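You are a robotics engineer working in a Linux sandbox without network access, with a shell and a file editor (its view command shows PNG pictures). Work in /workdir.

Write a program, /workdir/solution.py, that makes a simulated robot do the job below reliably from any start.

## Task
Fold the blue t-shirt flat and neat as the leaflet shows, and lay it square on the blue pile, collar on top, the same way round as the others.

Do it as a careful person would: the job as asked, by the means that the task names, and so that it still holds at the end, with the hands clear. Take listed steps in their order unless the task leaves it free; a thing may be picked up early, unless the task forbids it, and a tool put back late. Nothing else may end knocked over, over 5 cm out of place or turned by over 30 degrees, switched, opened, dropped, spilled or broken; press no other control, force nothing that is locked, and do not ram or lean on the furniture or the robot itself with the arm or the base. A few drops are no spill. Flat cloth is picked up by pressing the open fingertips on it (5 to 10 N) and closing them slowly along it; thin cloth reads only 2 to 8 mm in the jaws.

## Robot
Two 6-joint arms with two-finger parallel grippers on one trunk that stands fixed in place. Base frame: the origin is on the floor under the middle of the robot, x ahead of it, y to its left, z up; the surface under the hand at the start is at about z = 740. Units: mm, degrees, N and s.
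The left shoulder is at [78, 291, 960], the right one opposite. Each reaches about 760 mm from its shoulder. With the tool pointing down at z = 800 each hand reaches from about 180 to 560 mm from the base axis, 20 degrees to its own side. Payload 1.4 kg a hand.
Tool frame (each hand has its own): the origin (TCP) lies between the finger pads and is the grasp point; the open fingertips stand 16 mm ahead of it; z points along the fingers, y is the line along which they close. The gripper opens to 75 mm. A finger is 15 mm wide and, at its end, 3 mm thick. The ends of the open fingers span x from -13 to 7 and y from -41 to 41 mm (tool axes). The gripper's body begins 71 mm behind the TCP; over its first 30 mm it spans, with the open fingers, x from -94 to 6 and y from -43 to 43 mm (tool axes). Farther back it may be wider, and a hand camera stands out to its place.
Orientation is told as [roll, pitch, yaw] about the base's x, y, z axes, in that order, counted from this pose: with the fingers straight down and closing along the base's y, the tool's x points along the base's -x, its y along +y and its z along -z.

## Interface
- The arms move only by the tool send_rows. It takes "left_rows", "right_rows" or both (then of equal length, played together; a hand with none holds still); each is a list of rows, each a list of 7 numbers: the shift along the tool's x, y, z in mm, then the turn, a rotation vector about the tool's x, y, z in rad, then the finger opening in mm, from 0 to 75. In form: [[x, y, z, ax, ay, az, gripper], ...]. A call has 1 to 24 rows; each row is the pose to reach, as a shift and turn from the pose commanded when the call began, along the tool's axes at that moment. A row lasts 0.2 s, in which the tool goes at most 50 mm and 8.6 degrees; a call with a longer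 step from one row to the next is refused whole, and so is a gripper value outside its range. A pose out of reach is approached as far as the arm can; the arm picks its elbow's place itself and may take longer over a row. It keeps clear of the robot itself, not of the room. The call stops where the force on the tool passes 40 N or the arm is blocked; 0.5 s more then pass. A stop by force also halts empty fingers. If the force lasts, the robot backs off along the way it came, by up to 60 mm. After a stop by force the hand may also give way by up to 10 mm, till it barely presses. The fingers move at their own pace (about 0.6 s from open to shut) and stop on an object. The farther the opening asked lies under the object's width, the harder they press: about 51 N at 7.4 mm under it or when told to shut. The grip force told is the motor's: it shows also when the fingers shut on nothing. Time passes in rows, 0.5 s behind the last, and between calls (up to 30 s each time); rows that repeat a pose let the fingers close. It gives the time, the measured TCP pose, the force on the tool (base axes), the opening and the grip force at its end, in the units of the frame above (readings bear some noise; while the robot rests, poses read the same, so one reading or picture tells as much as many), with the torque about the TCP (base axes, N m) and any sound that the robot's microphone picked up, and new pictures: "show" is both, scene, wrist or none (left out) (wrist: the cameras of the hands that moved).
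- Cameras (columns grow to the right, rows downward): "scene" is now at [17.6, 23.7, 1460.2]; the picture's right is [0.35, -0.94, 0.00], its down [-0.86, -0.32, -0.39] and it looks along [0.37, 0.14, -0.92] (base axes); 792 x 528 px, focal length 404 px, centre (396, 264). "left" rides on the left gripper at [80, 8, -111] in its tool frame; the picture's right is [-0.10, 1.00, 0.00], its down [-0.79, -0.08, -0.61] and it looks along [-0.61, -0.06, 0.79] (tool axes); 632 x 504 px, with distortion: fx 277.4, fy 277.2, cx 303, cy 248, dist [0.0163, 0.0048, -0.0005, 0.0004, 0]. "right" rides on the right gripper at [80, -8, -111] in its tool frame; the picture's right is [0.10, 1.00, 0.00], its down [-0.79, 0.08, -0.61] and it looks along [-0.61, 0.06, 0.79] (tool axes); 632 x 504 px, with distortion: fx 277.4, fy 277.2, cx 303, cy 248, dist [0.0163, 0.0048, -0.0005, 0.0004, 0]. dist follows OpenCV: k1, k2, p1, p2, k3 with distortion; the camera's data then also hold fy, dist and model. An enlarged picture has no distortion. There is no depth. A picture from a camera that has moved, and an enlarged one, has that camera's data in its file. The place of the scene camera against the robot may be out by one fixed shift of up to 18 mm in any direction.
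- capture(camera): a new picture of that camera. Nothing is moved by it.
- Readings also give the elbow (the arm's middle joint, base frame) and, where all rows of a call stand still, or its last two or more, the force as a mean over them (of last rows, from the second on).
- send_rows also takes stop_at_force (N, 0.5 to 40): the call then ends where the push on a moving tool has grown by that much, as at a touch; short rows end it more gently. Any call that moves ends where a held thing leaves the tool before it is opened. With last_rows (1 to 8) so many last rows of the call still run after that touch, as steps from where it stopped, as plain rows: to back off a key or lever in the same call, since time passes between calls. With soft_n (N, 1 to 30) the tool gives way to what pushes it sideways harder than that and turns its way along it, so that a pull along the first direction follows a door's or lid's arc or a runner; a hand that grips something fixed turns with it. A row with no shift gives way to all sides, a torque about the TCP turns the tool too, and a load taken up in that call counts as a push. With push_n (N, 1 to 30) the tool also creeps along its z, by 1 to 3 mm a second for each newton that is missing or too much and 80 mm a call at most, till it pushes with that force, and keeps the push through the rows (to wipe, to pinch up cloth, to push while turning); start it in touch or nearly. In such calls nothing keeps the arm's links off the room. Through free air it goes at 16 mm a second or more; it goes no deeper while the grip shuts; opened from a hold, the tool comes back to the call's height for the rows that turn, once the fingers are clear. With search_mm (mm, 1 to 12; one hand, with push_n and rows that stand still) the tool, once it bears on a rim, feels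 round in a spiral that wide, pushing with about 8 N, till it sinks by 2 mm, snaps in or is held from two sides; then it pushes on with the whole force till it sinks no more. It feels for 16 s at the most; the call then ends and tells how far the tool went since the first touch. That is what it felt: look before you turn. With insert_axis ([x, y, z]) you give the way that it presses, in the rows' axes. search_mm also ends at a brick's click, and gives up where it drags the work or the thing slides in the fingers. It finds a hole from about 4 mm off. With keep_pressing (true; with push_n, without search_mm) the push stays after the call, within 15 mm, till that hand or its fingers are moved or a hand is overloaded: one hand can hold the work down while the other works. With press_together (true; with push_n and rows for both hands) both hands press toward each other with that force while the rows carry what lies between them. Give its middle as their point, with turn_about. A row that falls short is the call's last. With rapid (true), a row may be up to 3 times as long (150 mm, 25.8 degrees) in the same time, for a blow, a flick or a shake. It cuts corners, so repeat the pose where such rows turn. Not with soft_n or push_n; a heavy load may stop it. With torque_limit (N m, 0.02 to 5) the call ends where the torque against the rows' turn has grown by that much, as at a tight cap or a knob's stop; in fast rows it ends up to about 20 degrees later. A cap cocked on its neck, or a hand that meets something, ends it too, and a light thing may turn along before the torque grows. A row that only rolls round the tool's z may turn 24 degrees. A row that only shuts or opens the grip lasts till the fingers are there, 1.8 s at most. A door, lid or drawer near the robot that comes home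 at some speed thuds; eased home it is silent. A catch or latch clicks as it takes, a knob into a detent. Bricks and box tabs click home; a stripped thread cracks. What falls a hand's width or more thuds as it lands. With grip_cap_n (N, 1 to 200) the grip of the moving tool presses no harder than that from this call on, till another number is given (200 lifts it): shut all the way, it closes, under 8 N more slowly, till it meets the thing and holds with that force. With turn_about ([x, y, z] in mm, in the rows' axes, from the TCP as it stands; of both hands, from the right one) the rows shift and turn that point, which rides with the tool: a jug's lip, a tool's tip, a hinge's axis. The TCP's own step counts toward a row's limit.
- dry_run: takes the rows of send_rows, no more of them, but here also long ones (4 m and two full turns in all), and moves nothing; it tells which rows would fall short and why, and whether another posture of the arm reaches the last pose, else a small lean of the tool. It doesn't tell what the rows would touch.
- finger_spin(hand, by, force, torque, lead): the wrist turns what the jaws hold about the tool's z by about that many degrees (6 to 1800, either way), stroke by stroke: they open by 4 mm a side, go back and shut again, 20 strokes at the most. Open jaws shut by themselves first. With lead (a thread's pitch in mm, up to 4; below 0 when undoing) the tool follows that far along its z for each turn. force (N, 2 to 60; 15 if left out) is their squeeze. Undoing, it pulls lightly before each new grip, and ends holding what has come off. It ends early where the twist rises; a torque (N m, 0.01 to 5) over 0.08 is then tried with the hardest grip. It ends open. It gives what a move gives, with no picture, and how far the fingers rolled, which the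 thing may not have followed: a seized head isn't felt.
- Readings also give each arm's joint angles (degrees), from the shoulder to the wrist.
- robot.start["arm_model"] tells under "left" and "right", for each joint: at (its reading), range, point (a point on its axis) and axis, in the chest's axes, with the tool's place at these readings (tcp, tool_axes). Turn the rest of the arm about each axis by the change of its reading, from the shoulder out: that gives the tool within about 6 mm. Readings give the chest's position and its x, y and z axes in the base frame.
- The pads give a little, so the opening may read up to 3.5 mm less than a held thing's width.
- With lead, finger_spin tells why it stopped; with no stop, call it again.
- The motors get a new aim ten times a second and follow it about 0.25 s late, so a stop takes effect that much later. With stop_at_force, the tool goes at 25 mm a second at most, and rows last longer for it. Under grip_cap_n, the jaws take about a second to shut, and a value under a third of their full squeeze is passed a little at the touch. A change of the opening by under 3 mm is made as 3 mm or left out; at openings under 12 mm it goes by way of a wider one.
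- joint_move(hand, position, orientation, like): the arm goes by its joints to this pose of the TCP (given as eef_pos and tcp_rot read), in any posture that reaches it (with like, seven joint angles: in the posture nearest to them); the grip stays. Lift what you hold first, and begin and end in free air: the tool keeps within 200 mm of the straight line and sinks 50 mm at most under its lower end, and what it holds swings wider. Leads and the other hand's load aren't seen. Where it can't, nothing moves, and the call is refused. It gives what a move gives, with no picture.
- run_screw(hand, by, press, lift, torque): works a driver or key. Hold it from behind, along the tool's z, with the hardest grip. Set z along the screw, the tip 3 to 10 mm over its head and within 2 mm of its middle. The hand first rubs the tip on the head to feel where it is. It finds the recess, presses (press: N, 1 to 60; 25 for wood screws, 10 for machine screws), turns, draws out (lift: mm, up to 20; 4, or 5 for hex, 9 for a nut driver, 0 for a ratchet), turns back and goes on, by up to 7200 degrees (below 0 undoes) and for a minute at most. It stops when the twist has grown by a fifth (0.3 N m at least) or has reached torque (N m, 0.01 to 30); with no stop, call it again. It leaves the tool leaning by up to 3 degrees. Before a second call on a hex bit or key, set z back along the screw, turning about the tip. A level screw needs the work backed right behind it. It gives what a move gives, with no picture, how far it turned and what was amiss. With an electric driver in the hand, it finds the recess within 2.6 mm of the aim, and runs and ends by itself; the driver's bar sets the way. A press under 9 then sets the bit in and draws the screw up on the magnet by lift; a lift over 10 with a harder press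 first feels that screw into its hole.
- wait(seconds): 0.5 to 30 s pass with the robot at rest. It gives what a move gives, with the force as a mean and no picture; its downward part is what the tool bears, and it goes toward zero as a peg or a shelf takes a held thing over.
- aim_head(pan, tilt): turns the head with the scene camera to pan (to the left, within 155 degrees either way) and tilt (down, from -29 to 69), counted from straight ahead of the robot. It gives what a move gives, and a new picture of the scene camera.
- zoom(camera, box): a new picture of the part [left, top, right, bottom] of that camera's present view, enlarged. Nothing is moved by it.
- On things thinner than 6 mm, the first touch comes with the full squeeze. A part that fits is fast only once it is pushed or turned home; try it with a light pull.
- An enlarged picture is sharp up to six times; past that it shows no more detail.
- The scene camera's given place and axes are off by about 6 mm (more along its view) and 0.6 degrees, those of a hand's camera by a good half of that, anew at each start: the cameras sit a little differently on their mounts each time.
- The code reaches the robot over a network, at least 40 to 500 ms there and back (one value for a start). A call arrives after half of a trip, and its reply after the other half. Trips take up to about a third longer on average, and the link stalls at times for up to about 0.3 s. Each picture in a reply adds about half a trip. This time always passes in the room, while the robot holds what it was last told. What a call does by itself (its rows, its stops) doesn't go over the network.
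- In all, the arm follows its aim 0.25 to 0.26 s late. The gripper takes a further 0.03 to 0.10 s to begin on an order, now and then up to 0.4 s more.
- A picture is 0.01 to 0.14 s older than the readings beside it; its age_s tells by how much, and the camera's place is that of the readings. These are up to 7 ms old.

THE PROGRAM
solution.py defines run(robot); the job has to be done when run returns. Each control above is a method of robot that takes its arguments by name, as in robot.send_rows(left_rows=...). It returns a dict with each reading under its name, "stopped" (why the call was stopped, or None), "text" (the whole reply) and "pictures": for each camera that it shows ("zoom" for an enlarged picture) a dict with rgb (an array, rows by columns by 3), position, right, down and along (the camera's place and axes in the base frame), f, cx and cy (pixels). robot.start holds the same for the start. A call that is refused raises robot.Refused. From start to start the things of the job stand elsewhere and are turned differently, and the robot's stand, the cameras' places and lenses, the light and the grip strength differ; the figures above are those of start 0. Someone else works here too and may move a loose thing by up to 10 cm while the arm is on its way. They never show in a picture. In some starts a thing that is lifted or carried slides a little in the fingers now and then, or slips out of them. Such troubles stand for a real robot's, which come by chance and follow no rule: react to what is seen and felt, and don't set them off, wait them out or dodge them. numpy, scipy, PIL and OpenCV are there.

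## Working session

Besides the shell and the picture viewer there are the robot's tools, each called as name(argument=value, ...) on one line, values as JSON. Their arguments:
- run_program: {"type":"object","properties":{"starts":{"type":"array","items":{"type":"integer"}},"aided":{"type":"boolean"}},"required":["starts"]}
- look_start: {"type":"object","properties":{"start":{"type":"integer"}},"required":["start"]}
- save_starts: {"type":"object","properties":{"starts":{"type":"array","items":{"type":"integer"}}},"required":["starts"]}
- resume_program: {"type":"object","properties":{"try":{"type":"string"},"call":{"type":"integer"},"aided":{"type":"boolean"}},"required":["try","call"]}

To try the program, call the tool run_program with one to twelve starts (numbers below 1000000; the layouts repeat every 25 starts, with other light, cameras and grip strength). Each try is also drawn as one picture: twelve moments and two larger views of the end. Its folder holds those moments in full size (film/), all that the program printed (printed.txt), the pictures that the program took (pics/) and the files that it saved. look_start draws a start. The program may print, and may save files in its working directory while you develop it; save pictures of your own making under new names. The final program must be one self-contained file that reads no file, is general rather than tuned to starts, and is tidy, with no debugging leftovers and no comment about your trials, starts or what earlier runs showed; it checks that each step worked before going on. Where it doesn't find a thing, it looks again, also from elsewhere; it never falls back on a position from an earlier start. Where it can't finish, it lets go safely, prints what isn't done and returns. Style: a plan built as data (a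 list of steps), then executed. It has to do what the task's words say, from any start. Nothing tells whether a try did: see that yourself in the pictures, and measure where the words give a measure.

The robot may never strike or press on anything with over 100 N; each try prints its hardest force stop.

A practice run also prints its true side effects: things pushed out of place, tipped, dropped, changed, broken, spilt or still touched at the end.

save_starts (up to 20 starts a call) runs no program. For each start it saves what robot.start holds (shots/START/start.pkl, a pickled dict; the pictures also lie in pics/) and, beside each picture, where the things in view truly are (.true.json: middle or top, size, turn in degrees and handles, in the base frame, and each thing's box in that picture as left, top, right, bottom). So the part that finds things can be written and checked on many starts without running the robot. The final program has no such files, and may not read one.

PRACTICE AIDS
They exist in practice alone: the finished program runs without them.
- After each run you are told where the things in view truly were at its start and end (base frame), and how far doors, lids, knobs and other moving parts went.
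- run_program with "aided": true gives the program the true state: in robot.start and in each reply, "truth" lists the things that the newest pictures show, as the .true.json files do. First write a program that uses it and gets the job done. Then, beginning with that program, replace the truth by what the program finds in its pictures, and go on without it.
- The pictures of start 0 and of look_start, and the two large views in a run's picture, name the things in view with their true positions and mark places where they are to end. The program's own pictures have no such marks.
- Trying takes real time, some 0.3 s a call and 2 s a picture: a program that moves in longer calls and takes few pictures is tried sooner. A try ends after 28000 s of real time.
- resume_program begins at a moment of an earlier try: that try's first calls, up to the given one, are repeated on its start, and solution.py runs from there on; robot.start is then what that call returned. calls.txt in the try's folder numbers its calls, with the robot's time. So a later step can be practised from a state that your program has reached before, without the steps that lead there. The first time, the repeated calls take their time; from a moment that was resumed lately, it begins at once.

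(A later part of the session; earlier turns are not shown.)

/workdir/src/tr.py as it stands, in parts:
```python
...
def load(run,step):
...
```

```bash
cd /workdir; sed -n 400,800p src/c_job.py
```

```text
        tips = self.shirt.at(*grid(NECK - 26 + vec(0, short), [0], [0, 50]))
        tilt, spin = grid(np.arange(0, 61, 5.0), np.arange(-90, 91, 15.0))
        for h in HANDS:
            way = start - arm_base(h)
            axes = ori(np.degrees(np.arctan2(way[1], way[0])), tilt, spin)
            i, room = self.arms.choose(h, tips, np.repeat(axes[:, None], 4, 1), 0.3 * tilt + 0.05 * abs(spin))
            choices.append((min(room, 15) - tilt[i] / 10, h, axes[i]))
        _, hand, axes = max(choices)
        log("drag", hand, short, "room", _)  # DEV
        self.arms.travel({hand: (start + 50 * UP, axes)}, {hand: 0})
        self.arms.move({hand: [(start + 9 * UP, None, None)]})
        self.arms.press([hand], 4)
        self.arms.shift({hand: (short + 4) * self.shirt.u}, step=8)
        self.arms.lift([hand])
        self.arms.shift({hand: -short * self.shirt.u})      # back out from beside the leaflet
        self.shirt = self.shirt.moved(short)

    def corner_is_clear(self, line):
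        return self.side_is_in(1) and self.too_near(line) < 20

    def hem_is_clear(self, line):
        self.find_strip()
        return self.too_near(line) < 14

    # ------------------------------------------------------------ hem to collar

    def facing(self, spot, pitch=0.0):
        """Axes for two hands that face each other across the spot and close along its u."""
        return {h: turn(spot.v, pitch) @ ori(spot.angle - 90 * SIDE[h], 30) for h in HANDS}

    def fold_hem(self):
        """Both hands raise the hem, draw the strip in, and lay the hem on the collar."""
        shirt, axes = self.shirt, self.facing(self.shirt)
        edge = self.outline[self.outline[:, 0] < 60, 1]
        across = {h: np.clip((edge * SIDE[h]).max(initial=0) - 20, 56, 64) * SIDE[h] for h in HANDS}
        offsets = self.pinch({h: Grip(shirt.at(32, across[h]), shirt.u, 36, axes[h]).leaning(6) for h in HANDS},
                             shirt.at(*self.outline.T), 14)
        top = Spot((230, np.clip(shirt.point[1], -40, 40)), shirt.angle)
        tops = {h: top.at(0, across[h]) + offsets[h] for h in HANDS}
        self.carry({h: np.linspace(self.arms.aim[h][0], tops[h] + 190 * UP, 9)[1:] for h in HANDS}, step=20)
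        view = self.eyes.view(top.moved(260).corners(130, 150), 4)
        lying, _ = view.match_outline(self.outline[self.outline[:, 0] > 330], top.moved(305 - NECK), 50, 9)
        log("collar", np.array(top.local(lying.at(NECK))), lying.angle - top.angle, _)  # DEV
        end = lying.moved(self.outline[:, 0].max() - 64)
        t = np.linspace(0, np.pi / 2, 13)[1:]
        self.packet = end.moved(-70)
        self.lay({h: tops[h] + np.outer(np.sin(t), end.at(0, across[h]) - top.at(0, across[h]))
                  + np.outer(30 + 160 * np.cos(t), UP) for h in HANDS},
                 dict.fromkeys(HANDS, 25 * end.u), 24, self.facing(end, 15))

    def hem_is_up(self):
        if self.packet is None:
            self.find_strip()
            return False
        self.find_packet(trust=20)
        return True

    # ------------------------------------------------------------ turned over, on the pile

    def turned(self):
        return Spot((max(self.first_hem + 92, 350), PACKET_Y), 185)

    def steer(self, start, goal, height, force, tilts=(0,)):
        """One hand's open fingertips bear on the packet at the start, and shift and turn it to the goal."""
        arms, choices = self.arms, []
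        share = np.r_[0, np.linspace(0, 1, 26), 1]
        tips = start.at(0, 0, height + 14) + np.outer(share, goal.point - start.point)
        tips[[0, -1], 2] += 60
        way, first, tilt = grid([-1, 1], np.arange(-180, 180, 10.0), tilts)
        by = way * (way * (goal.angle - start.angle) % 360)
        by += 0.1 * by + np.clip(by / 4, -5, 5)      # the cloth trails the fingers
        axes = ori(first[:, None] + np.outer(by, share), tilt[:, None])
        for h in HANDS:
            i, room = arms.choose(h, tips, axes, abs(by) / 10 + abs(wrap(first - start.angle, 180)) / 5 + tilt / 3)
            choices.append((min(room, 15) - abs(by[i]) / 10 - tilt[i] / 5, h, i))
        _, hand, i = max(choices)
        log("twirl", hand, by[i], "first", first[i], "tilt", tilt[i], "way", goal.point - start.point, "room", _ + abs(by[i]) / 10 + tilt[i] / 5)  # DEV
        arms.travel({hand: (tips[0], axes[i, 0])}, {hand: 75})
        arms.move({hand: [(tips[1], None, None)]})
        arms.press([hand], force)
        tips[1:-1, 2] = arms.aim[hand][0][2]
        arms.move({hand: [(tip, a, None) for tip, a in zip(tips[1:-1], axes[i, 1:-1])]}, step=12, smooth=True, hold=2)
        arms.lift([hand], 70)

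    def turn_round(self):
        """Turn the packet so that its fold lies away from the robot."""
        self.steer(self.packet, self.turned(), 0, 6.5 + 2.5 * self.attempt)
        self.packet = self.turned()

    def is_turned(self):
        self.find_packet()
        return self.packet.near(self.turned(), 35 + 5 * self.attempt, 14 + 7 * self.attempt)

    def slide(self, goal, leans, clearance):
        """The left hand's open fingers push the pile over the table by one of its sides."""
        pile, arms = self.pile, self.arms
        side, _, offset = push_line(pile, goal)
        half, across = PILE[:2][::-1 if side % 180 else 1]
        offset = np.clip(offset, 58 - across, across - 58)
        way = glide(pile, goal)
        if len(way) > 12 and abs(goal.angle - pile.angle) > 16 and self.attempt < 2:
            way = way[:int(0.6 * len(way)) + 1]     # the pile strays in a long bend: stop for another look
        faces = [s.moved(0, 0, side).moved(-half - 6, offset) for s in way]
        faces = [faces[0].moved(-clearance)] * 2 + faces + [faces[-1].moved(-24)] * 2
        tips = np.array([f.point for f in faces])
        tips[[0, -1], 2] += self.top + 45
        lean, roll = grid(leans, np.arange(-25, 26, 5))
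        axes = ori(np.array([f.angle for f in faces]), lean[:, None], 180)
        axes = np.array([[turn(f.u, r) for f in faces] for r in roll]) @ axes
        del arms.obstacles["pile"]
        i, room = arms.choose("left", tips, axes, 0.3 * abs(lean - leans[0]) + 3 * abs(roll))
        log("slide", pile, goal, "side", side, "skew", _, "offset", offset, "lean", lean[i], "roll", roll[i], "room", round(room))  # DEV
        self.set_pile(pile)
        if room < -30:
            raise Failed("the hand has no room to slide the pile")
        opening = min(75, 750 / max(abs(roll[i]), 1))      # the higher fingertip still meets the lowest shirt
        arms.travel({"left": (tips[0], axes[i, 0])}, {"left": opening})
        if self.pile_moved():
            raise Missed("the pile has been moved")
        self.home = self.home or pile
        arms.move({"left": [(tips[1] + (8 + arms.droop("left", opening)) * UP, None, None)]}, step=20)
        arms.press(["left"], 3)
        if arms.ground["left"] > TABLE + 13:
            raise Missed("the fingers came down on something beside the pile")
        tips[1:-1, 2] = arms.measured("left")[0][2] + 5.5
        arms.move({"left": [(tip, a, None) for tip, a in zip(tips[1:-2], axes[i, 1:-2])]}, step=16, smooth=True)
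        self.set_pile(way[-1])
        arms.move({"left": [(tips[-2], None, None)]})
        arms.lift(["left"], tips[-1, 2] - tips[-2, 2])

    def fetch_pile(self):
        """The pile stands beyond the right hand's reach: slide it nearer, to where a straight push brings it."""
        def effort(spot):
            side, skew, offset = push_line(self.pile, spot)
            x = spot.point[0]
            return np.linalg.norm([side + 90, skew / 4, offset / 45, (spot.angle + 3) / 12,
                                   (x - 410) / 50, max(355 - x, 0) / 30])
        self.find_pile()
        spots = [Spot((x, LANDING_Y), angle) for angle in range(-24, 21, 2)
                 for x in np.arange(self.first_hem + 120, min(self.first_hem + 290, 526), 5)]
        self.slide(min(spots, key=effort), [0, -10, 10, -20, 20, -30], 30)

    def pile_is_near(self):
        self.find_pile()
        return self.pile.point[1] < LANDING_Y + 50 and abs(self.pile.angle) < 35

    def way_over(self, fold, depth):
        """Both hands' poses: over the fold, on it, pinching it, up, and down onto the pile from its collar's end."""
        end = self.pile.moved(depth - self.length / 2 - 4)
        high = PILE[2] + self.length - depth + 18
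        t = np.linspace(0, 1, 13)
        along, height = 100 * (2 - np.sin(t * np.pi / 2) - t), PILE[2] + 22 + 72 * (np.cos(t * np.pi / 2) + 1 - t)
        stations = [(fold.moved(-14), 90, 8, 0), (fold.moved(-5), 0, 8, 0), (fold.moved(-depth), 0, 8, 0),
                    (fold.moved(-depth - 20), 80, 8, 0.2), (fold.moved(-depth - 50), high, 0, 0.7),
                    (end.moved(205), high, 0, 1)]
        pitch = np.interp(end.at(0, vec(-60, 60))[:, 0].min(), (215, 260), (12, -10))     # clear of the stand
        stations += [(end.moved(a), z, pitch * s, 1 - s) for a, z, s in zip(along, height, t)]
        return self.abreast(stations, np.interp(range(len(stations)), (2, 5), (60, 63)))

    def turn_over(self):
        """Both hands lift the packet by its fold and lay it on the pile, face up."""
        fold, opening = Spot(self.packet.at(-self.length / 2), wrap(self.packet.angle + 180)), 44
        poses = self.way_over(fold, opening - 8)
        self.pinch({h: Grip(poses[h][2][0], -fold.u, opening, poses[h][2][1]) for h in HANDS},
                   self.packet.at(*self.outline.T), 40)
        self.play({h: poses[h][3:6] for h in HANDS}, step=25, hold=1)
        if self.pile_moved():
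            poses = self.way_over(fold, opening - 8)
        self.play({h: poses[h][5:] for h in HANDS})
        if high := {h: (3 - sag) * UP for h in HANDS if (sag := self.arms.sag(h)) > 6}:
            self.arms.shift(high)
        self.let_go(dict.fromkeys(HANDS, -25 * self.pile.u), 30)

    def is_over(self):
        self.arms.travel(PARK)
        if self.eyes.view(self.packet.corners(230, 230), 20).without(self.pile).piece() is not None:
            self.find_packet()
            return False
        self.top = PILE[2] + THICK
        self.set_pile(self.pile)
        self.find_on_pile()
        return True

    def find_on_pile(self):
        """Find the packet on the pile by its print. Gives the area of cloth that shows beyond both."""
        self.arms.travel(PARK)
        for _ in range(TRIES):
            view = self.eyes.view(self.pile.corners(190, 190), self.top)
            mark, score = view.match_print(self.pile, 90, 40)
            if score > 0.5:
                self.print_to_pile = (*mark.local(self.pile.point), self.pile.angle - mark.angle)
                self.packet = mark.moved(PRINT_TO_COLLAR - self.length / 2, 4)
                beyond = opened(view.without(self.pile).without(self.pile, 25, PILE[2], self.top).cloth, 5)
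                jut = beyond[view.index(self.pile.at(*grid(range(-180, 181), range(-160, 161))))].sum()
                log("on pile", np.array(self.pile.local(mark.point)), wrap(mark.angle - self.pile.angle), score, "jut", jut)  # DEV
                return jut
            self.eyes.look_elsewhere()
        raise Failed("the shirt does not lie face up on the pile")

    def misfit(self):
        """The packet's end that lies farther off (1: the collar, -1: the fold), and the pull (u, v) it needs."""
        pulls = {end: vec(*self.packet.local(self.pile.at(95 * end))) - (95 * end, 0) for end in (1, -1)}
        pulls = {end: pull * (pull[0] * end > 0, 1) for end, pull in pulls.items()}     # cloth can't be pushed
        return max(pulls.items(), key=lambda item: abs(item[1]).max())

    def square_up(self):
        """Draw the end that lies farther off toward its place."""
        end, pull = self.misfit()
        log("misfit", end, pull)  # DEV
        if abs(pull).max() > ASKEW:
            start = self.packet.moved(65 * end)
            goal = start.moved(*np.clip(1.2 * pull, -30, 30), wrap(self.pile.angle - start.angle))
            self.steer(start, goal, self.top - 14, 4.5, (0, 15, 30))

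    def is_square(self):
        return self.find_on_pile() < 300 and abs(self.misfit()[1]).max() < ASKEW + 1 + 3 * self.attempt

    def return_pile(self):
        def effort(spot):
            _, skew, offset = push_line(self.pile, spot)
            astray = np.linalg.norm(spot.point - self.home.point)
            return np.linalg.norm([skew / 5, offset / 30, astray / 8, (spot.angle - self.home.angle) / 8])
        spots = [self.home.moved(u, 0, by) for u in range(-15, 16, 3) for by in range(-12, 13, 2)]
        self.slide(min(spots, key=effort), [20, 30, 10, 0], 48)

    def pile_is_home(self):
        self.find_pile()
        log("home", np.array(self.home.local(self.pile.point)), self.pile.angle - self.home.angle)  # DEV
        return self.pile.near(self.home, 35, 20)

    def perform(self, step):
        """Act and check, again while the check finds things as they were."""
        reason = "it did not come out right"
        for self.attempt in range(TRIES):
            try:
                step.act(self, *step.arguments)
            except Missed as trouble:
                log("RETRY", trouble)  # DEV
                reason = trouble
                self.withdraw()
            if step.check(self, *step.arguments):
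                return
            log("AGAIN", step.name)  # DEV
        raise Failed(reason)


# What is done, how it is checked, what both are given, and whether it is done even after a failure.
Step = namedtuple("Step", "name act check arguments always", defaults=[(), False])

PLAN = [
    Step("find the shirt and the pile", Job.survey, Job.locate),
    Step("set the camera by the fingertips", Job.calibrate, Job.locate),
    Step("fold the first side and sleeve in", Job.fold_side, Job.side_is_in, (1,)),
    Step("make room at the other corner", Job.draw_clear, Job.corner_is_clear, (184,)),
    Step("fold the second side and sleeve in", Job.fold_side, Job.side_is_in, (-1,)),
    Step("make room at the hem", Job.draw_clear, Job.hem_is_clear, (240,)),
    Step("fold the hem to the collar", Job.fold_hem, Job.hem_is_up),
    Step("turn the packet round", Job.turn_round, Job.is_turned),
    Step("slide the pile within reach of both hands", Job.fetch_pile, Job.pile_is_near),
    Step("turn the packet over onto the pile", Job.turn_over, Job.is_over),
    Step("set it square on the pile", Job.square_up, Job.is_square),
    Step("slide the pile back to its place", Job.return_pile, Job.pile_is_home, always=True),
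]


def run(robot):
    job, undone = Job(robot), []
    first = dev_begin(job, robot)  # DEV
    for step in PLAN:
        if dev_step(job, PLAN.index(step), first, step.name): continue  # DEV
        if undone and not (step.always and job.home):
            undone += [] if step.always else [step.name]
            continue
        try:
            job.perform(step)
        except (Failed, robot.Refused) as trouble:
            log("FAILED", step.name, trouble)  # DEV
            print(f"Could not {step.name}: {trouble}.")
            undone.append(step.name)
            with suppress(Failed, robot.Refused):
                job.withdraw()
    print("Not done: " + "; ".join(undone) if undone else "The shirt is folded and lies on the pile.")
```

```bash
cd /workdir; cat src/b_see.py; cat src/rg.py; cat src/uv.py
```

```text
# ---------------------------------------------------------------- the shirt's shape

class Spot:
    """A place on the table with a direction: u runs from hem to collar, v to the left of that."""

    def __init__(self, point, angle):
        self.point, self.angle = vec(point[0], point[1], TABLE), float(angle)
        self.u, self.v = heading(angle), heading(angle + 90)

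    def at(self, u, v=0.0, z=0.0):
        return self.point + sum(np.multiply.outer(*pair) for pair in ((u, self.u), (v, self.v), (z, UP)))

    def moved(self, u, v=0.0, by=0.0):
        return Spot(self.at(u, v), self.angle + by)

    def local(self, point):
        return (point - self.point) @ self.u, (point - self.point) @ self.v

    def near(self, other, distance, angle):
        return np.linalg.norm(self.point - other.point) < distance and abs(wrap(self.angle - other.angle)) < angle

    def corners(self, u, v, z=0.0):
        return self.at(*grid([-u, u], [-v, v], [0, z]))

    def __repr__(self):  # DEV
        return f"Spot(({self.point[0]:.1f},{self.point[1]:.1f}),{self.angle:.1f})"  # DEV


def polyline(corners, step=8.0):
    corners = np.array(corners, float)
    return np.concatenate([np.linspace(a, b, int(np.linalg.norm(b - a) / step) + 1, endpoint=False)
                           for a, b in zip(corners, corners[1:])])


NECK = 434.0                        # from the hem to the back of the neck
LEFT_HALF = polyline([(0, 0), (0, 166), (260, 165), (247, 200), (337, 256), (404, 137), (431, 72),
                      (445, 52), (436, 30), (NECK, 0)], 4)
OUTLINE = np.r_[LEFT_HALF, LEFT_HALF * (1, -1)][::2]
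COLLAR = OUTLINE[(OUTLINE[:, 0] > 400) & (abs(OUTLINE[:, 1]) < 75)]
BLUE, YELLOW, RED, WHITE = range(4)
PRINT = np.array([(u, v + middle, ink) for ink, middle in ((YELLOW, 41), (RED, 0), (WHITE, -41))
                  for u in (-16, -6, 6, 16) for v in (-13, 0, 13)]
                 + [(u, v, YELLOW) for u in (34, 42) for v in (-40, 0, 40)]
                 + [(u, v + side, BLUE) for u in (27, 38) for v in (-40, 0, 40) for side in (-14, 14)]
                 + [(-24, v, BLUE) for v in range(-50, 51, 20)]
                 + [(u, v, BLUE) for u in (-12, 0, 12) for v in (-65, 65)], float)
PILE = (115.0, 95.0, 42.0)          # half length, half width and height
THICK = 24.0                        # of the folded shirt at its print
PRINT_TO_PILE = 48.0                # from the print of the top shirt to the pile's middle
PRINT_TO_COLLAR = 151.0


# ---------------------------------------------------------------- seeing

def project(cam, points):
    d = points - cam["position"]
    depth = np.maximum(d @ cam["along"], 1.0)
    return np.stack([cam["cx"] + cam["f"] * (d @ cam["right"]) / depth,
                     cam["cy"] + cam["f"] * (d @ cam["down"]) / depth], -1)


def cast(cam, pixels, z):
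    """Where the rays through these pixels meet the height z."""
    rays = (cam["along"] + (pixels[..., :1] - cam["cx"]) / cam["f"] * cam["right"]
            + (pixels[..., 1:] - cam["cy"]) / cam["f"] * cam["down"])
    return cam["position"] + rays * ((z - cam["position"][2]) / rays[..., 2:])


def blue(rgb):
    c = cv2.GaussianBlur(rgb.astype(np.float32), (0, 0), 0.8)
    return (c[..., 2] - c[..., 0]) / (c[..., 2] + c[..., 0] + 25) > 0.06


def opened(mask, size):
    return cv2.morphologyEx(mask.astype(np.uint8), cv2.MORPH_OPEN, np.ones((size, size)))


def rim(mask):
    return mask - cv2.erode(mask, np.ones((3, 3), np.uint8))


def nearness(mask, reach):
    return np.maximum(1 - cv2.distanceTransform(1 - mask, cv2.DIST_L2, 3) / reach, 0)


def outlines(mask):
    return cv2.findContours(mask, cv2.RETR_EXTERNAL, cv2.CHAIN_APPROX_NONE)[0]


class View:
    """A picture redrawn as seen from above at one height; pixel [i, j] is i mm ahead, j to the left."""

    CORNER, SIZE = vec(100, -560, 0), (760, 1300)

    def __init__(self, cam, height):
        self.cam, self.z = cam, TABLE + height
        lens = np.array([[cam["f"], 0, cam["cx"]], [0, cam["f"], cam["cy"]], [0, 0, 1]], float)
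        plane = np.c_[vec(0, 1, 0), vec(1, 0, 0), self.CORNER + self.z * UP - cam["position"]]
        warp = lens @ np.array([cam["right"], cam["down"], cam["along"]]) @ plane
        self.rgb = cv2.warpPerspective(cam["rgb"], warp, self.SIZE[::-1], flags=cv2.INTER_LINEAR | cv2.WARP_INVERSE_MAP)
        mask = opened(blue(self.rgb), 3)
        self.blue = mask > 0
        self.cloth = cv2.drawContours(mask, outlines(mask), -1, 1, -1)
        self.hidden_to = cast(cam, project(cam, vec(PLATE[1][0], 0, PLATE[1][2])), self.z)[0] + 10

    def index(self, points):
        ij = np.clip(np.rint(points - self.CORNER)[..., :2], 0, np.array(self.SIZE) - 1).astype(int)
        return ij[..., 0], ij[..., 1]

    def shadow(self, corners):
        """The part of the view that a body with these corners covers."""
        seen = cast(self.cam, project(self.cam, corners), self.z) - self.CORNER
        return cv2.convexHull(seen[:, 1::-1].astype(np.int32))

    def without(self, pile, margin=12, low=0, high=PILE[2]):
        """This view, with no cloth where the pile stands between these heights."""
        corners = pile.corners(PILE[0] + margin, PILE[1] + margin, high - low) + low * UP
        cv2.fillConvexPoly(self.cloth, self.shadow(corners), 0)
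        return self

    def piece(self):
        """Outline of the largest piece of cloth, or None."""
        found = max(outlines(self.cloth), key=cv2.contourArea, default=None)
        if found is None or cv2.contourArea(found) < 20000:
            return None
        return self.CORNER + np.c_[found[:, 0, ::-1], np.full(len(found), TABLE)]

    def reach(self, starts, direction, limit=480):
        """How far the cloth goes on from each start."""
        on = self.cloth[self.index(starts[..., None, :] + np.arange(limit)[:, None] * direction)]
        return on.argmin(-1) - 0.5

    def band(self, spot, stations):
        """The spot, set on the middle line of a band of cloth, and the band's widths at these stations."""
        for _ in range(2):
            left, right = (self.reach(spot.at(stations), s * spot.v) for s in (1, -1))
            slope, offset = np.polyfit(stations, (left - right) / 2, 1)
            spot = spot.moved(0, offset, np.degrees(np.arctan(slope)))
        return spot, left + right

    def collar_signs(self, spots):
        """How much the packet's end ahead of each spot looks like the collar: an uneven edge with seams behind it."""
        level, across = np.log(self.rgb[..., 2].astype(np.float32) + 10), np.arange(-70.0, 71, 2)
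        seams = np.maximum(cv2.GaussianBlur(level, (0, 0), 3) - cv2.GaussianBlur(level, (0, 0), 1.2) - 0.012, 0)
        seams *= cv2.erode(self.cloth, np.ones((13, 13)))
        signs = []
        for spot in spots:
            edge = self.reach(spot.at(0, across), spot.u)
            uneven = np.std(edge - np.polyval(np.polyfit(across, edge, 2), across))
            signs.append(uneven * (0.5 + 1000 * seams[self.index(spot.at(*grid(range(50, 115), across[8:-8])))].mean()))
        return np.array(signs)

    def match(self, score, marks, guess, reach, swing, turn_step=3.0):
        """The spot near the guess where the marks (u, v, layer) gather the most score, and its mean."""
        layer, step = marks[:, 2].astype(int), 6.0
        for _ in range(4):
            dx, dy = grid(*[np.arange(-np.ceil(reach / step), np.ceil(reach / step) + 1) * step] * 2)
            shifts, best = np.c_[dx, dy, 0 * dx], (-np.inf, None)
            for by in np.arange(-swing, swing + 1e-6, turn_step or 1):
                spot = guess.moved(0, 0, by)
                total = score[(layer, *self.index(spot.at(marks[:, 0], marks[:, 1]) + shifts[:, None]))].mean(1)
                if total.max() > best[0]:
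                    best = (total.max(), Spot(spot.point + shifts[total.argmax()], spot.angle))
            guess, reach, swing, step, turn_step = best[1], 1.5 * step, 1.6 * turn_step, step / 2.5, turn_step / 2.5
        return guess, best[0]

    def match_outline(self, outline, guess, reach=60, swing=15, turn_step=3.0):
        edge = rim(self.cloth)
        edge[:max(int(self.hidden_to - self.CORNER[0]), 0)] = 0
        marks = np.c_[outline, np.zeros(len(outline))]
        return self.match(nearness(edge, 9)[None], marks, guess, reach, swing, turn_step)

    def match_edge(self, points, reach=28):
        """The least shift that lays these points on a border between cloth and bare table, and the share that fit."""
        _, g, b = np.moveaxis(cv2.GaussianBlur(self.rgb.astype(np.float32), (0, 0), 0.8), -1, 0)
        edge = rim(opened(b - g > 0.04 * g + 1, 3))
        lit, shaded = opened((g - b > 0.15 * g + 12) | (g > 235), 3), opened(g - b > 0.14 * g, 3)
        near = np.maximum(nearness(edge & cv2.dilate(lit, np.ones((13, 13))), 5),
                          nearness(edge & cv2.dilate(shaded, np.ones((17, 17))), 5) / 2)
        shifts = np.stack(grid(*[np.arange(-reach, reach + 1.0)] * 2, [0]), -1)
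        fit = near[self.index(points + shifts[:, None])].mean(1)
        best = np.argmax(fit - 0.002 * abs(shifts).sum(1))
        return shifts[best], fit[best]

    def inks(self):
        r, g, b = np.moveaxis(cv2.GaussianBlur(self.rgb.astype(np.float32), (0, 0), 1.0), -1, 0)
        inked = (cv2.morphologyEx(self.cloth, cv2.MORPH_CLOSE, np.ones((25, 25))) > 0) & ~self.blue & (r > 90)
        burnt = inked & (b > 245)       # an overexposed picture shows red as pink, or every ink as white
        red = inked & (r - g > np.maximum((0.07 if burnt.sum() > 600 else 0.17) * r, (g - b) / 2))
        yellow = inked & (g - b > np.maximum(0.2 * r, r - g))
        layers = [self.blue, np.maximum(yellow, burnt / 2), np.maximum(red, burnt / 2), inked & ~red & ~yellow]
        return np.array([cv2.GaussianBlur(m.astype(np.float32), (0, 0), 3.0) for m in layers])

    def match_print(self, guess, reach, swing):
        """The three coloured blocks on the chest: the middle of the red one."""
        return self.match(self.inks(), PRINT, guess, reach, swing)

    def find_print(self):
        """The same, wherever it lies."""
        inks = self.inks()
        centres = cv2.connectedComponentsWithStats(opened(inks[YELLOW:].sum(0) > 0.5, 17))[3][1:]
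        found = [self.match(inks, PRINT, Spot(self.CORNER[:2] + c[::-1], 0), 18, 180) for c in centres]
        return max(found, key=lambda f: f[1], default=(None, 0))


def camera(picture, error=0.0):
    cam = {key: np.asarray(picture[key]) for key in ("rgb", "right", "down", "along", "f", "cx", "cy")}
    return {**cam, "position": np.array(picture["position"], float) - error}


def mount_error(cam, tip, axes, gap, reach=28):
    """By how many pixels a hand's camera shows its own open fingertips off their place."""
    errors = []
    for side in (1, -1):
        place = project(cam, tip + axes @ vec(7, side * (gap / 2 + 1.5), 0))
        column, row = place.astype(int) - reach
        seen = cam["rgb"][row:row + 3 * reach, column:column + 2 * reach]
        level = np.where(blue(seen), 255, seen.max(-1))
        dark = opened(level < 2 * max(np.percentile(level, 8), 25), 3)
        finger = max(outlines(dark), key=cv2.contourArea, default=np.zeros((1, 1, 2)))[:, 0]
        errors.append(finger[finger[:, 1] < finger[:, 1].min() + 2].mean(0) + (column, row) - place)
    log("mount", *errors)  # DEV
    return np.mean(errors, 0) * (np.linalg.norm(errors[0] - errors[1]) < 14)


class Eyes:
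    """The cameras, with their places corrected by where they see the fingers."""

    def __init__(self, robot, arms):
        self.robot, self.arms, self.error, self.whole = robot, arms, np.zeros(3), None
        self.head_poses = cycle([(12, 64), (25, 58), (0, 58)])
        if robot.start["clock"] > 1: self.mounts = None; return  # DEV
        pictures = robot.start["pictures"]
        self.mounts = {h: mount_error(camera(pictures[h]), *arms.measured(h), arms.gap[h]) for h in HANDS}

    def corrected(self, picture):
        return camera(picture, self.error)

    def from_hand(self, hand, picture, height):
        cam = camera(picture)
        cam["cx"], cam["cy"] = self.mounts[hand] + (cam["cx"], cam["cy"])
        return View(cam, height)

    def look_elsewhere(self):
        pan, tilt = next(self.head_poses)
        self.whole = self.robot.aim_head(pan=pan, tilt=tilt)["pictures"]["scene"]

    def zoom(self, points):
        """An enlarged picture that takes in these points."""
        pixels, size = project(self.corrected(self.whole), points), np.array(self.whole["rgb"].shape[1::-1])
        half = min((np.ptp(pixels, axis=0) / size).max(), 1.0) * size / 2
        middle = np.clip((pixels.min(0) + pixels.max(0)) / 2, half, size - half)
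        box = [int(round(edge)) for edge in np.r_[middle - half, middle + half]]
        return self.robot.zoom(camera="scene", box=box)["pictures"]["zoom"]

    def view(self, points, height):
        return View(self.corrected(self.zoom(points)), height)

    def fingertip_error(self, tip, axes):
        """How far from its reading a shut fingertip is seen, where it stands out against blue cloth."""
        cam = self.corrected(self.zoom(Spot(tip, 0).corners(55, 55) + (tip[2] - TABLE) * UP))
        rows, columns = np.nonzero(opened(~blue(cam["rgb"]), 5))
        seen = cast(cam, np.c_[columns, rows], tip[2]) - tip
        along = tip - cast(cam, project(cam, tip - 10 * axes[:, 2]), tip[2])
        seen = seen[np.linalg.norm(seen, axis=1) < 45]
        depth = seen @ along / np.linalg.norm(along)
        if len(seen) < 500 or depth.max() > 38:
            return None
        return seen[depth > depth.max() - 2].mean(0) + vec(4.5, 1.7, 0)    # the edge that shows is the near one
from sheet import *
import pickle
from row import shots
exec(open('uv.py').read().split("s=float")[0].split("import json")[1])
G={}; exec(open('/workdir/final_v1.py').read(),G); View,Spot=G['View'],G['Spot']
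S=[]
for d in dirs('046,047,051,058,060'):
    L=open(d+'/log.txt').read().split('\n'); fs=sorted(glob.glob(d+'/pics/*zoom.png')); i=len(fs)-sum(l.startswith('zoom call') for l in L)-1; top_=None; n=0
    for l in L:
        if l.startswith('zoom call'): i+=1
        if 'TRUTH c' in l: top_=float(l.split(' top ')[1].split()[0])
        if l.startswith('on pile') and (n==0 or '060' in d): S.append((d[-3:],fs[i],top_)); n+=1
for d in dirs('059'):
    fs=sorted(glob.glob(d+'/pics/*zoom.png'))[-9:]; near=[f for f in fs if centre(load(f))[1]<215][-2:]; S.append((d[-3:],max(near[::-1],key=lambda f:load(f)['f']),0))
out=[]
for k,f,t in S:
    c=load(f); c={a:np.asarray(b) for a,b in c.items()}; v=View(c,66); g=centre(c,806); m,s=v.match_print(Spot(g,0),110,40)
    U,V=np.meshgrid(np.arange(40,-100,-1.),np.arange(100,-100,-1.),indexing='ij'); ix=v.index(m.at(U,V)); out.append((k,t,s,v.rgb[ix],v.blue[ix]))
pickle.dump(out,open('/tmp/rg.pkl','wb'))
out.sort(key=lambda o:o[1]); ims=[]
for k,t,s,im,b in out:
    im=np.ascontiguousarray((255*(im/255.)**.8).astype(np.uint8)); cv2.putText(im,f'{k} {t:.0f}',(3,134),0,.5,(255,0,0),2); ims.append(im)
while len(ims)%8: ims.append(ims[0]*0)
cv2.imwrite('/workdir/pics/m.png',np.vstack([np.hstack(ims[i:i+8]) for i in range(0,len(ims),8)])[:,:,::-1])
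"""uv.py RUN [starts] [scale]: landing view (from above) and end view of unaided tries"""
from sheet import *
import json
def centre(c,z=795):
    h,w=c['rgb'].shape[:2]; r=np.array(c['along'])+(w/2-c['cx'])/c['f']*np.array(c['right'])+(h/2-c['cy'])/c['f']*np.array(c['down']); p=np.array(c['position']); return p+r*(z-p[2])/r[2]
def mid(c,g):
    im=top(c,795,int(g[0])-220,int(g[0])+220,int(g[1])-220,int(g[1])+220,1,False).astype(float); m=(im[...,2]-im[...,0])/(im[...,2]+im[...,0]+25)>.06
    i,j=np.nonzero(m); return (int(g[0]+220-np.median(i)),int(g[1]+220-np.median(j))) if len(i) else (int(g[0]),int(g[1]))
s=float(sys.argv[3]) if len(sys.argv)>3 else .95; ims=[]; H=160
for d in dirs(sys.argv[1],sys.argv[2] if len(sys.argv)>2 and sys.argv[2] else None):
    cs=[load(f) for f in sorted(glob.glob(d+'/pics/*zoom.png'))[-9:]]; near=[c for c in cs if centre(c)[1]<215][-2:]
    for n,c in (('landed',max(near[::-1],key=lambda c:c['f'])),('end',cs[-1])):
        x,y=mid(c,centre(c)); im=top(c,795,x-H,x+H,y-H,y+H,s,False); im=(255*(im/255.)**.8).astype(np.uint8)
        cv2.putText(im,d.split('start')[1]+' '+n,(3,14),0,.5,(255,0,0),2); ims.append(im)
cols=6 if len(ims)>4 else len(ims)
while len(ims)%cols: ims.append(ims[0]*0)
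h=min(min(i.shape[:2]) for i in ims); ims=[i[:h,:h] for i in ims]
cv2.imwrite('/workdir/pics/m.png',np.vstack([np.hstack(ims[i:i+cols]) for i in range(0,len(ims),cols)])[:,:,::-1])
```

```bash
cd /workdir/src; python3 uv.py 059 "" 0.95; ls /workdir/; ls /workdir/runs 2>/dev/null | tail -20; cat sheet.py | head -60
```

```text
__pycache__
dev
final_v1.py
pics
runs
shots
solution.py
src
src_bak1
src_bak2
src_bak3
src_bak4
src_bak5
src_bak6
src_bak7
src_bak8
start0
tab.py
058_start255
058_start256
058_start257
058_start258
058_start259
058_start261
058_start262
059_start263
059_start264
059_start265
059_start266
059_start267
059_start268
059_start269
059_start270
059_start271
059_start272
059_start273
059_start274
060_start217
"""sheet.py RUN steps(comma; step index[:nth zoom]) x0 x1 y0 y1 scale cols z [starts]  -- top views of the zooms taken in those steps"""
import sys,glob,re,cv2,numpy as np
sys.path.insert(0,'/workdir/dev'); from rect import load,top
def zooms(d):
    out={}; step=None; fs=sorted(glob.glob(d+'/pics/*zoom.png')); i=0; err=np.zeros(3)
    for l in open(d+'/log.txt'):
        if l.startswith('STEP'):
            step=int(l.split()[1])
            if 'error [' in l: err=np.array(l.split('error [')[1].split(']')[0].split(),float)
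        if l.startswith('zoom call'):
            if i<len(fs): out.setdefault(step,[]).append(fs[i])
            i+=1
    return out,err
def dirs(runs,starts=None):
    ds=[d for r in runs.split(',') for d in sorted(glob.glob(f'/workdir/runs/{r}_*'),key=lambda d:int(d.split('start')[1]))]
    return [d for d in ds if not starts or d.split('start')[1] in starts.split(',')]
if __name__=='__main__':
    x0,x1,y0,y1=map(int,sys.argv[3:7]); s=float(sys.argv[7]); cols=int(sys.argv[8]); z=float(sys.argv[9]); ims=[]
    for d in dirs(sys.argv[1],sys.argv[10] if len(sys.argv)>10 else None):
        Z,err=zooms(d)
        for st in sys.argv[2].split(','):
            k,n=(list(map(int,st.split(':')))+[0])[:2]
            try: c=load(Z[k][n])
            except (KeyError,IndexError): continue
            c['position']=c['position']-err; im=top(c,z,x0,x1,y0,y1,s); im=(255*(im/255.)**.8).astype(np.uint8)
            cv2.putText(im,d.split('/')[-1].replace('_start','/')+':'+st,(30,30),0,.5,(255,255,0),2); ims.append(im)
    while len(ims)%cols: ims.append(ims[0]*0)
    cv2.imwrite('/workdir/pics/m.png',np.vstack([np.hstack(ims[i:i+cols]) for i in range(0,len(ims),cols)])[:,:,::-1])
```

View /workdir/pics/m.png

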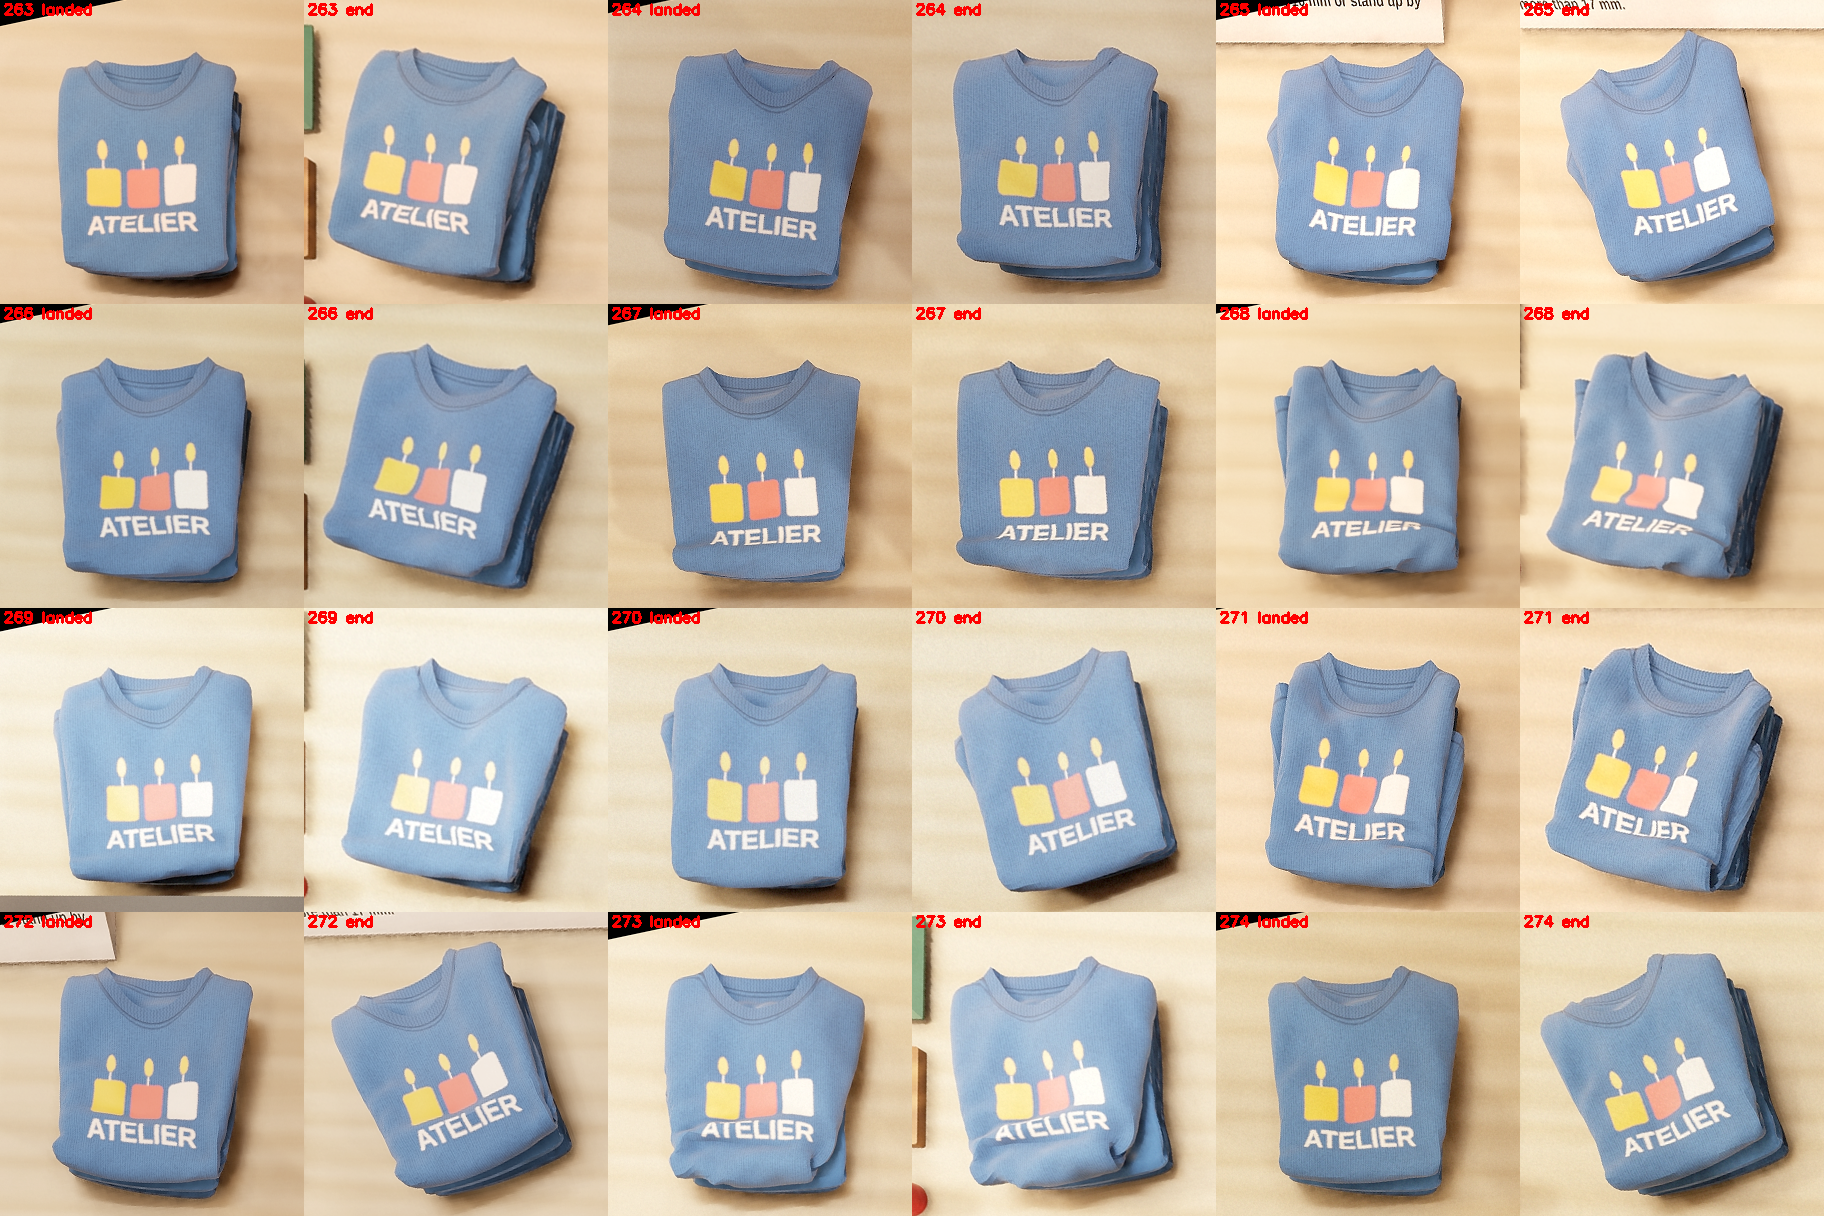

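```bash
cd /workdir/src; cat > rd.py <<'E'
import pickle,numpy as np,cv2
out=pickle.load(open('/tmp/rg.pkl','rb'))
rows=[]
for k,t,s,im,b in out:
    ink=~b
    # rows u=40..-99 ; cols v=100..-99
    u=40-np.arange(140); v=100-np.arange(200)
    let=ink[(u<-22)&(u>-62)][:,abs(v)<66]
    blocks=ink[(u<21)&(u>-20)][:,abs(v)<62].sum()
    # height per strip
    hs=[]
    for c in range(8,120,14):
        r=np.nonzero(let[:,c:c+18].sum(1)>1)[0]
        hs.append(len(r))
    rows.append((min(hs),k,t,let.sum(),blocks,hs))
for r in sorted(rows): print(r[1],round(r[2]),r[3],r[4],r[5])
E
python3 rd.py; grep -rn "17 mm\|stand up" /workdir/dev/*.txt /workdir/*.txt 2>/dev/null | head; ls /workdir/pics | head -50
```

```text
217 839 823 3768 [4, 1, 3, 9, 11, 15, 18, 21]
217 839 832 3787 [4, 1, 3, 9, 11, 15, 18, 21]
201 821 1147 3982 [5, 8, 13, 15, 17, 21, 23, 23]
233 815 1051 3847 [14, 13, 14, 15, 14, 14, 11, 8]
268 0 1294 3902 [18, 19, 17, 18, 15, 14, 12, 9]
217 825 1335 3713 [12, 18, 22, 22, 22, 22, 21, 19]
249 819 1263 3796 [12, 14, 17, 18, 20, 21, 22, 23]
227 819 1565 4059 [14, 15, 18, 18, 19, 18, 19, 20]
177 814 1517 3719 [16, 17, 19, 19, 20, 20, 19, 15]
178 821 1352 3627 [20, 21, 23, 22, 21, 21, 18, 15]
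235 820 1290 3783 [15, 16, 16, 17, 18, 20, 20, 22]
254 824 1391 4109 [20, 20, 19, 19, 19, 15, 15, 18]
177 820 1503 3630 [16, 17, 18, 18, 18, 18, 17, 18]
253 820 1443 3806 [19, 19, 17, 16, 17, 17, 18, 19]
258 816 1502 4143 [21, 22, 22, 19, 17, 16, 17, 18]
267 0 1470 4095 [16, 17, 18, 18, 18, 19, 20, 20]
273 0 1518 3901 [16, 17, 18, 19, 19, 21, 21, 22]
175 815 1405 4007 [19, 19, 19, 18, 18, 18, 17, 17]
198 815 1674 4141 [21, 21, 21, 22, 21, 21, 20, 17]
207 817 1201 3947 [18, 18, 17, 18, 18, 19, 20, 19]
230 814 1604 4016 [19, 19, 18, 18, 20, 21, 21, 17]
183 817 1662 3967 [18, 20, 22, 22, 21, 20, 21, 20]
187 815 1696 4114 [18, 18, 20, 20, 20, 21, 21, 21]
188 813 1428 3969 [18, 18, 19, 19, 20, 21, 21, 19]
195 815 1462 4010 [18, 19, 20, 20, 20, 20, 20, 19]
217 815 1434 3742 [19, 22, 24, 21, 22, 23, 23, 18]
222 814 1568 3196 [18, 19, 21, 21, 22, 23, 23, 22]
234 815 1315 4020 [19, 20, 19, 18, 18, 18, 18, 18]
238 820 1671 4013 [18, 20, 23, 22, 22, 23, 22, 21]
240 815 1563 4103 [21, 21, 20, 20, 19, 18, 18, 18]
242 813 1808 4338 [18, 19, 19, 19, 20, 20, 21, 21]
252 818 1626 4157 [18, 19, 20, 20, 20, 21, 20, 19]
261 818 1009 3827 [19, 18, 19, 18, 19, 18, 19, 18]
185 816 1446 4213 [20, 20, 20, 20, 20, 19, 19, 19]
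192 812 1727 4007 [19, 20, 20, 20, 21, 21, 21, 21]
244 816 1785 4243 [20, 19, 20, 19, 20, 21, 21, 20]
259 815 1572 3983 [19, 21, 22, 21, 21, 21, 22, 22]
263 0 1840 4243 [20, 20, 19, 20, 22, 22, 22, 22]
264 0 1683 4024 [21, 23, 22, 22, 21, 21, 21, 19]
266 0 1486 3835 [21, 22, 20, 20, 20, 19, 19, 20]
269 0 1503 3847 [19, 20, 20, 21, 21, 20, 19, 19]
271 0 1558 4023 [21, 22, 22, 21, 20, 21, 21, 19]
274 0 1692 3895 [19, 19, 21, 21, 22, 23, 22, 23]
178 821 1430 3622 [21, 21, 21, 20, 20, 20, 21, 20]
182 816 1807 4158 [22, 23, 22, 23, 22, 21, 21, 20]
189 819 1853 4242 [21, 23, 23, 23, 23, 22, 22, 20]
212 817 1624 3976 [20, 20, 21, 20, 22, 23, 23, 22]
256 815 1737 3967 [20, 23, 23, 24, 23, 23, 21, 20]
262 815 1620 4183 [21, 21, 21, 21, 21, 20, 21, 22]
265 0 1521 3907 [20, 21, 21, 22, 21, 21, 21, 21]
270 0 1575 4182 [20, 20, 20, 21, 21, 20, 20, 20]
272 0 1607 3730 [20, 20, 22, 23, 21, 23, 23, 21]
189 818 1740 3995 [21, 22, 22, 22, 21, 21, 21, 21]
250 814 1881 4134 [21, 22, 24, 25, 23, 24, 23, 22]
255 813 1826 4239 [21, 21, 22, 22, 23, 23, 23, 22]
257 814 1780 4156 [21, 22, 23, 23, 24, 23, 23, 22]
226 822 3825 3543 [39, 37, 35, 35, 34, 34, 35, 34]
a.png
m.png
m0.png
m055.png
m056.png
m057.png
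m1.png
m2.png
```

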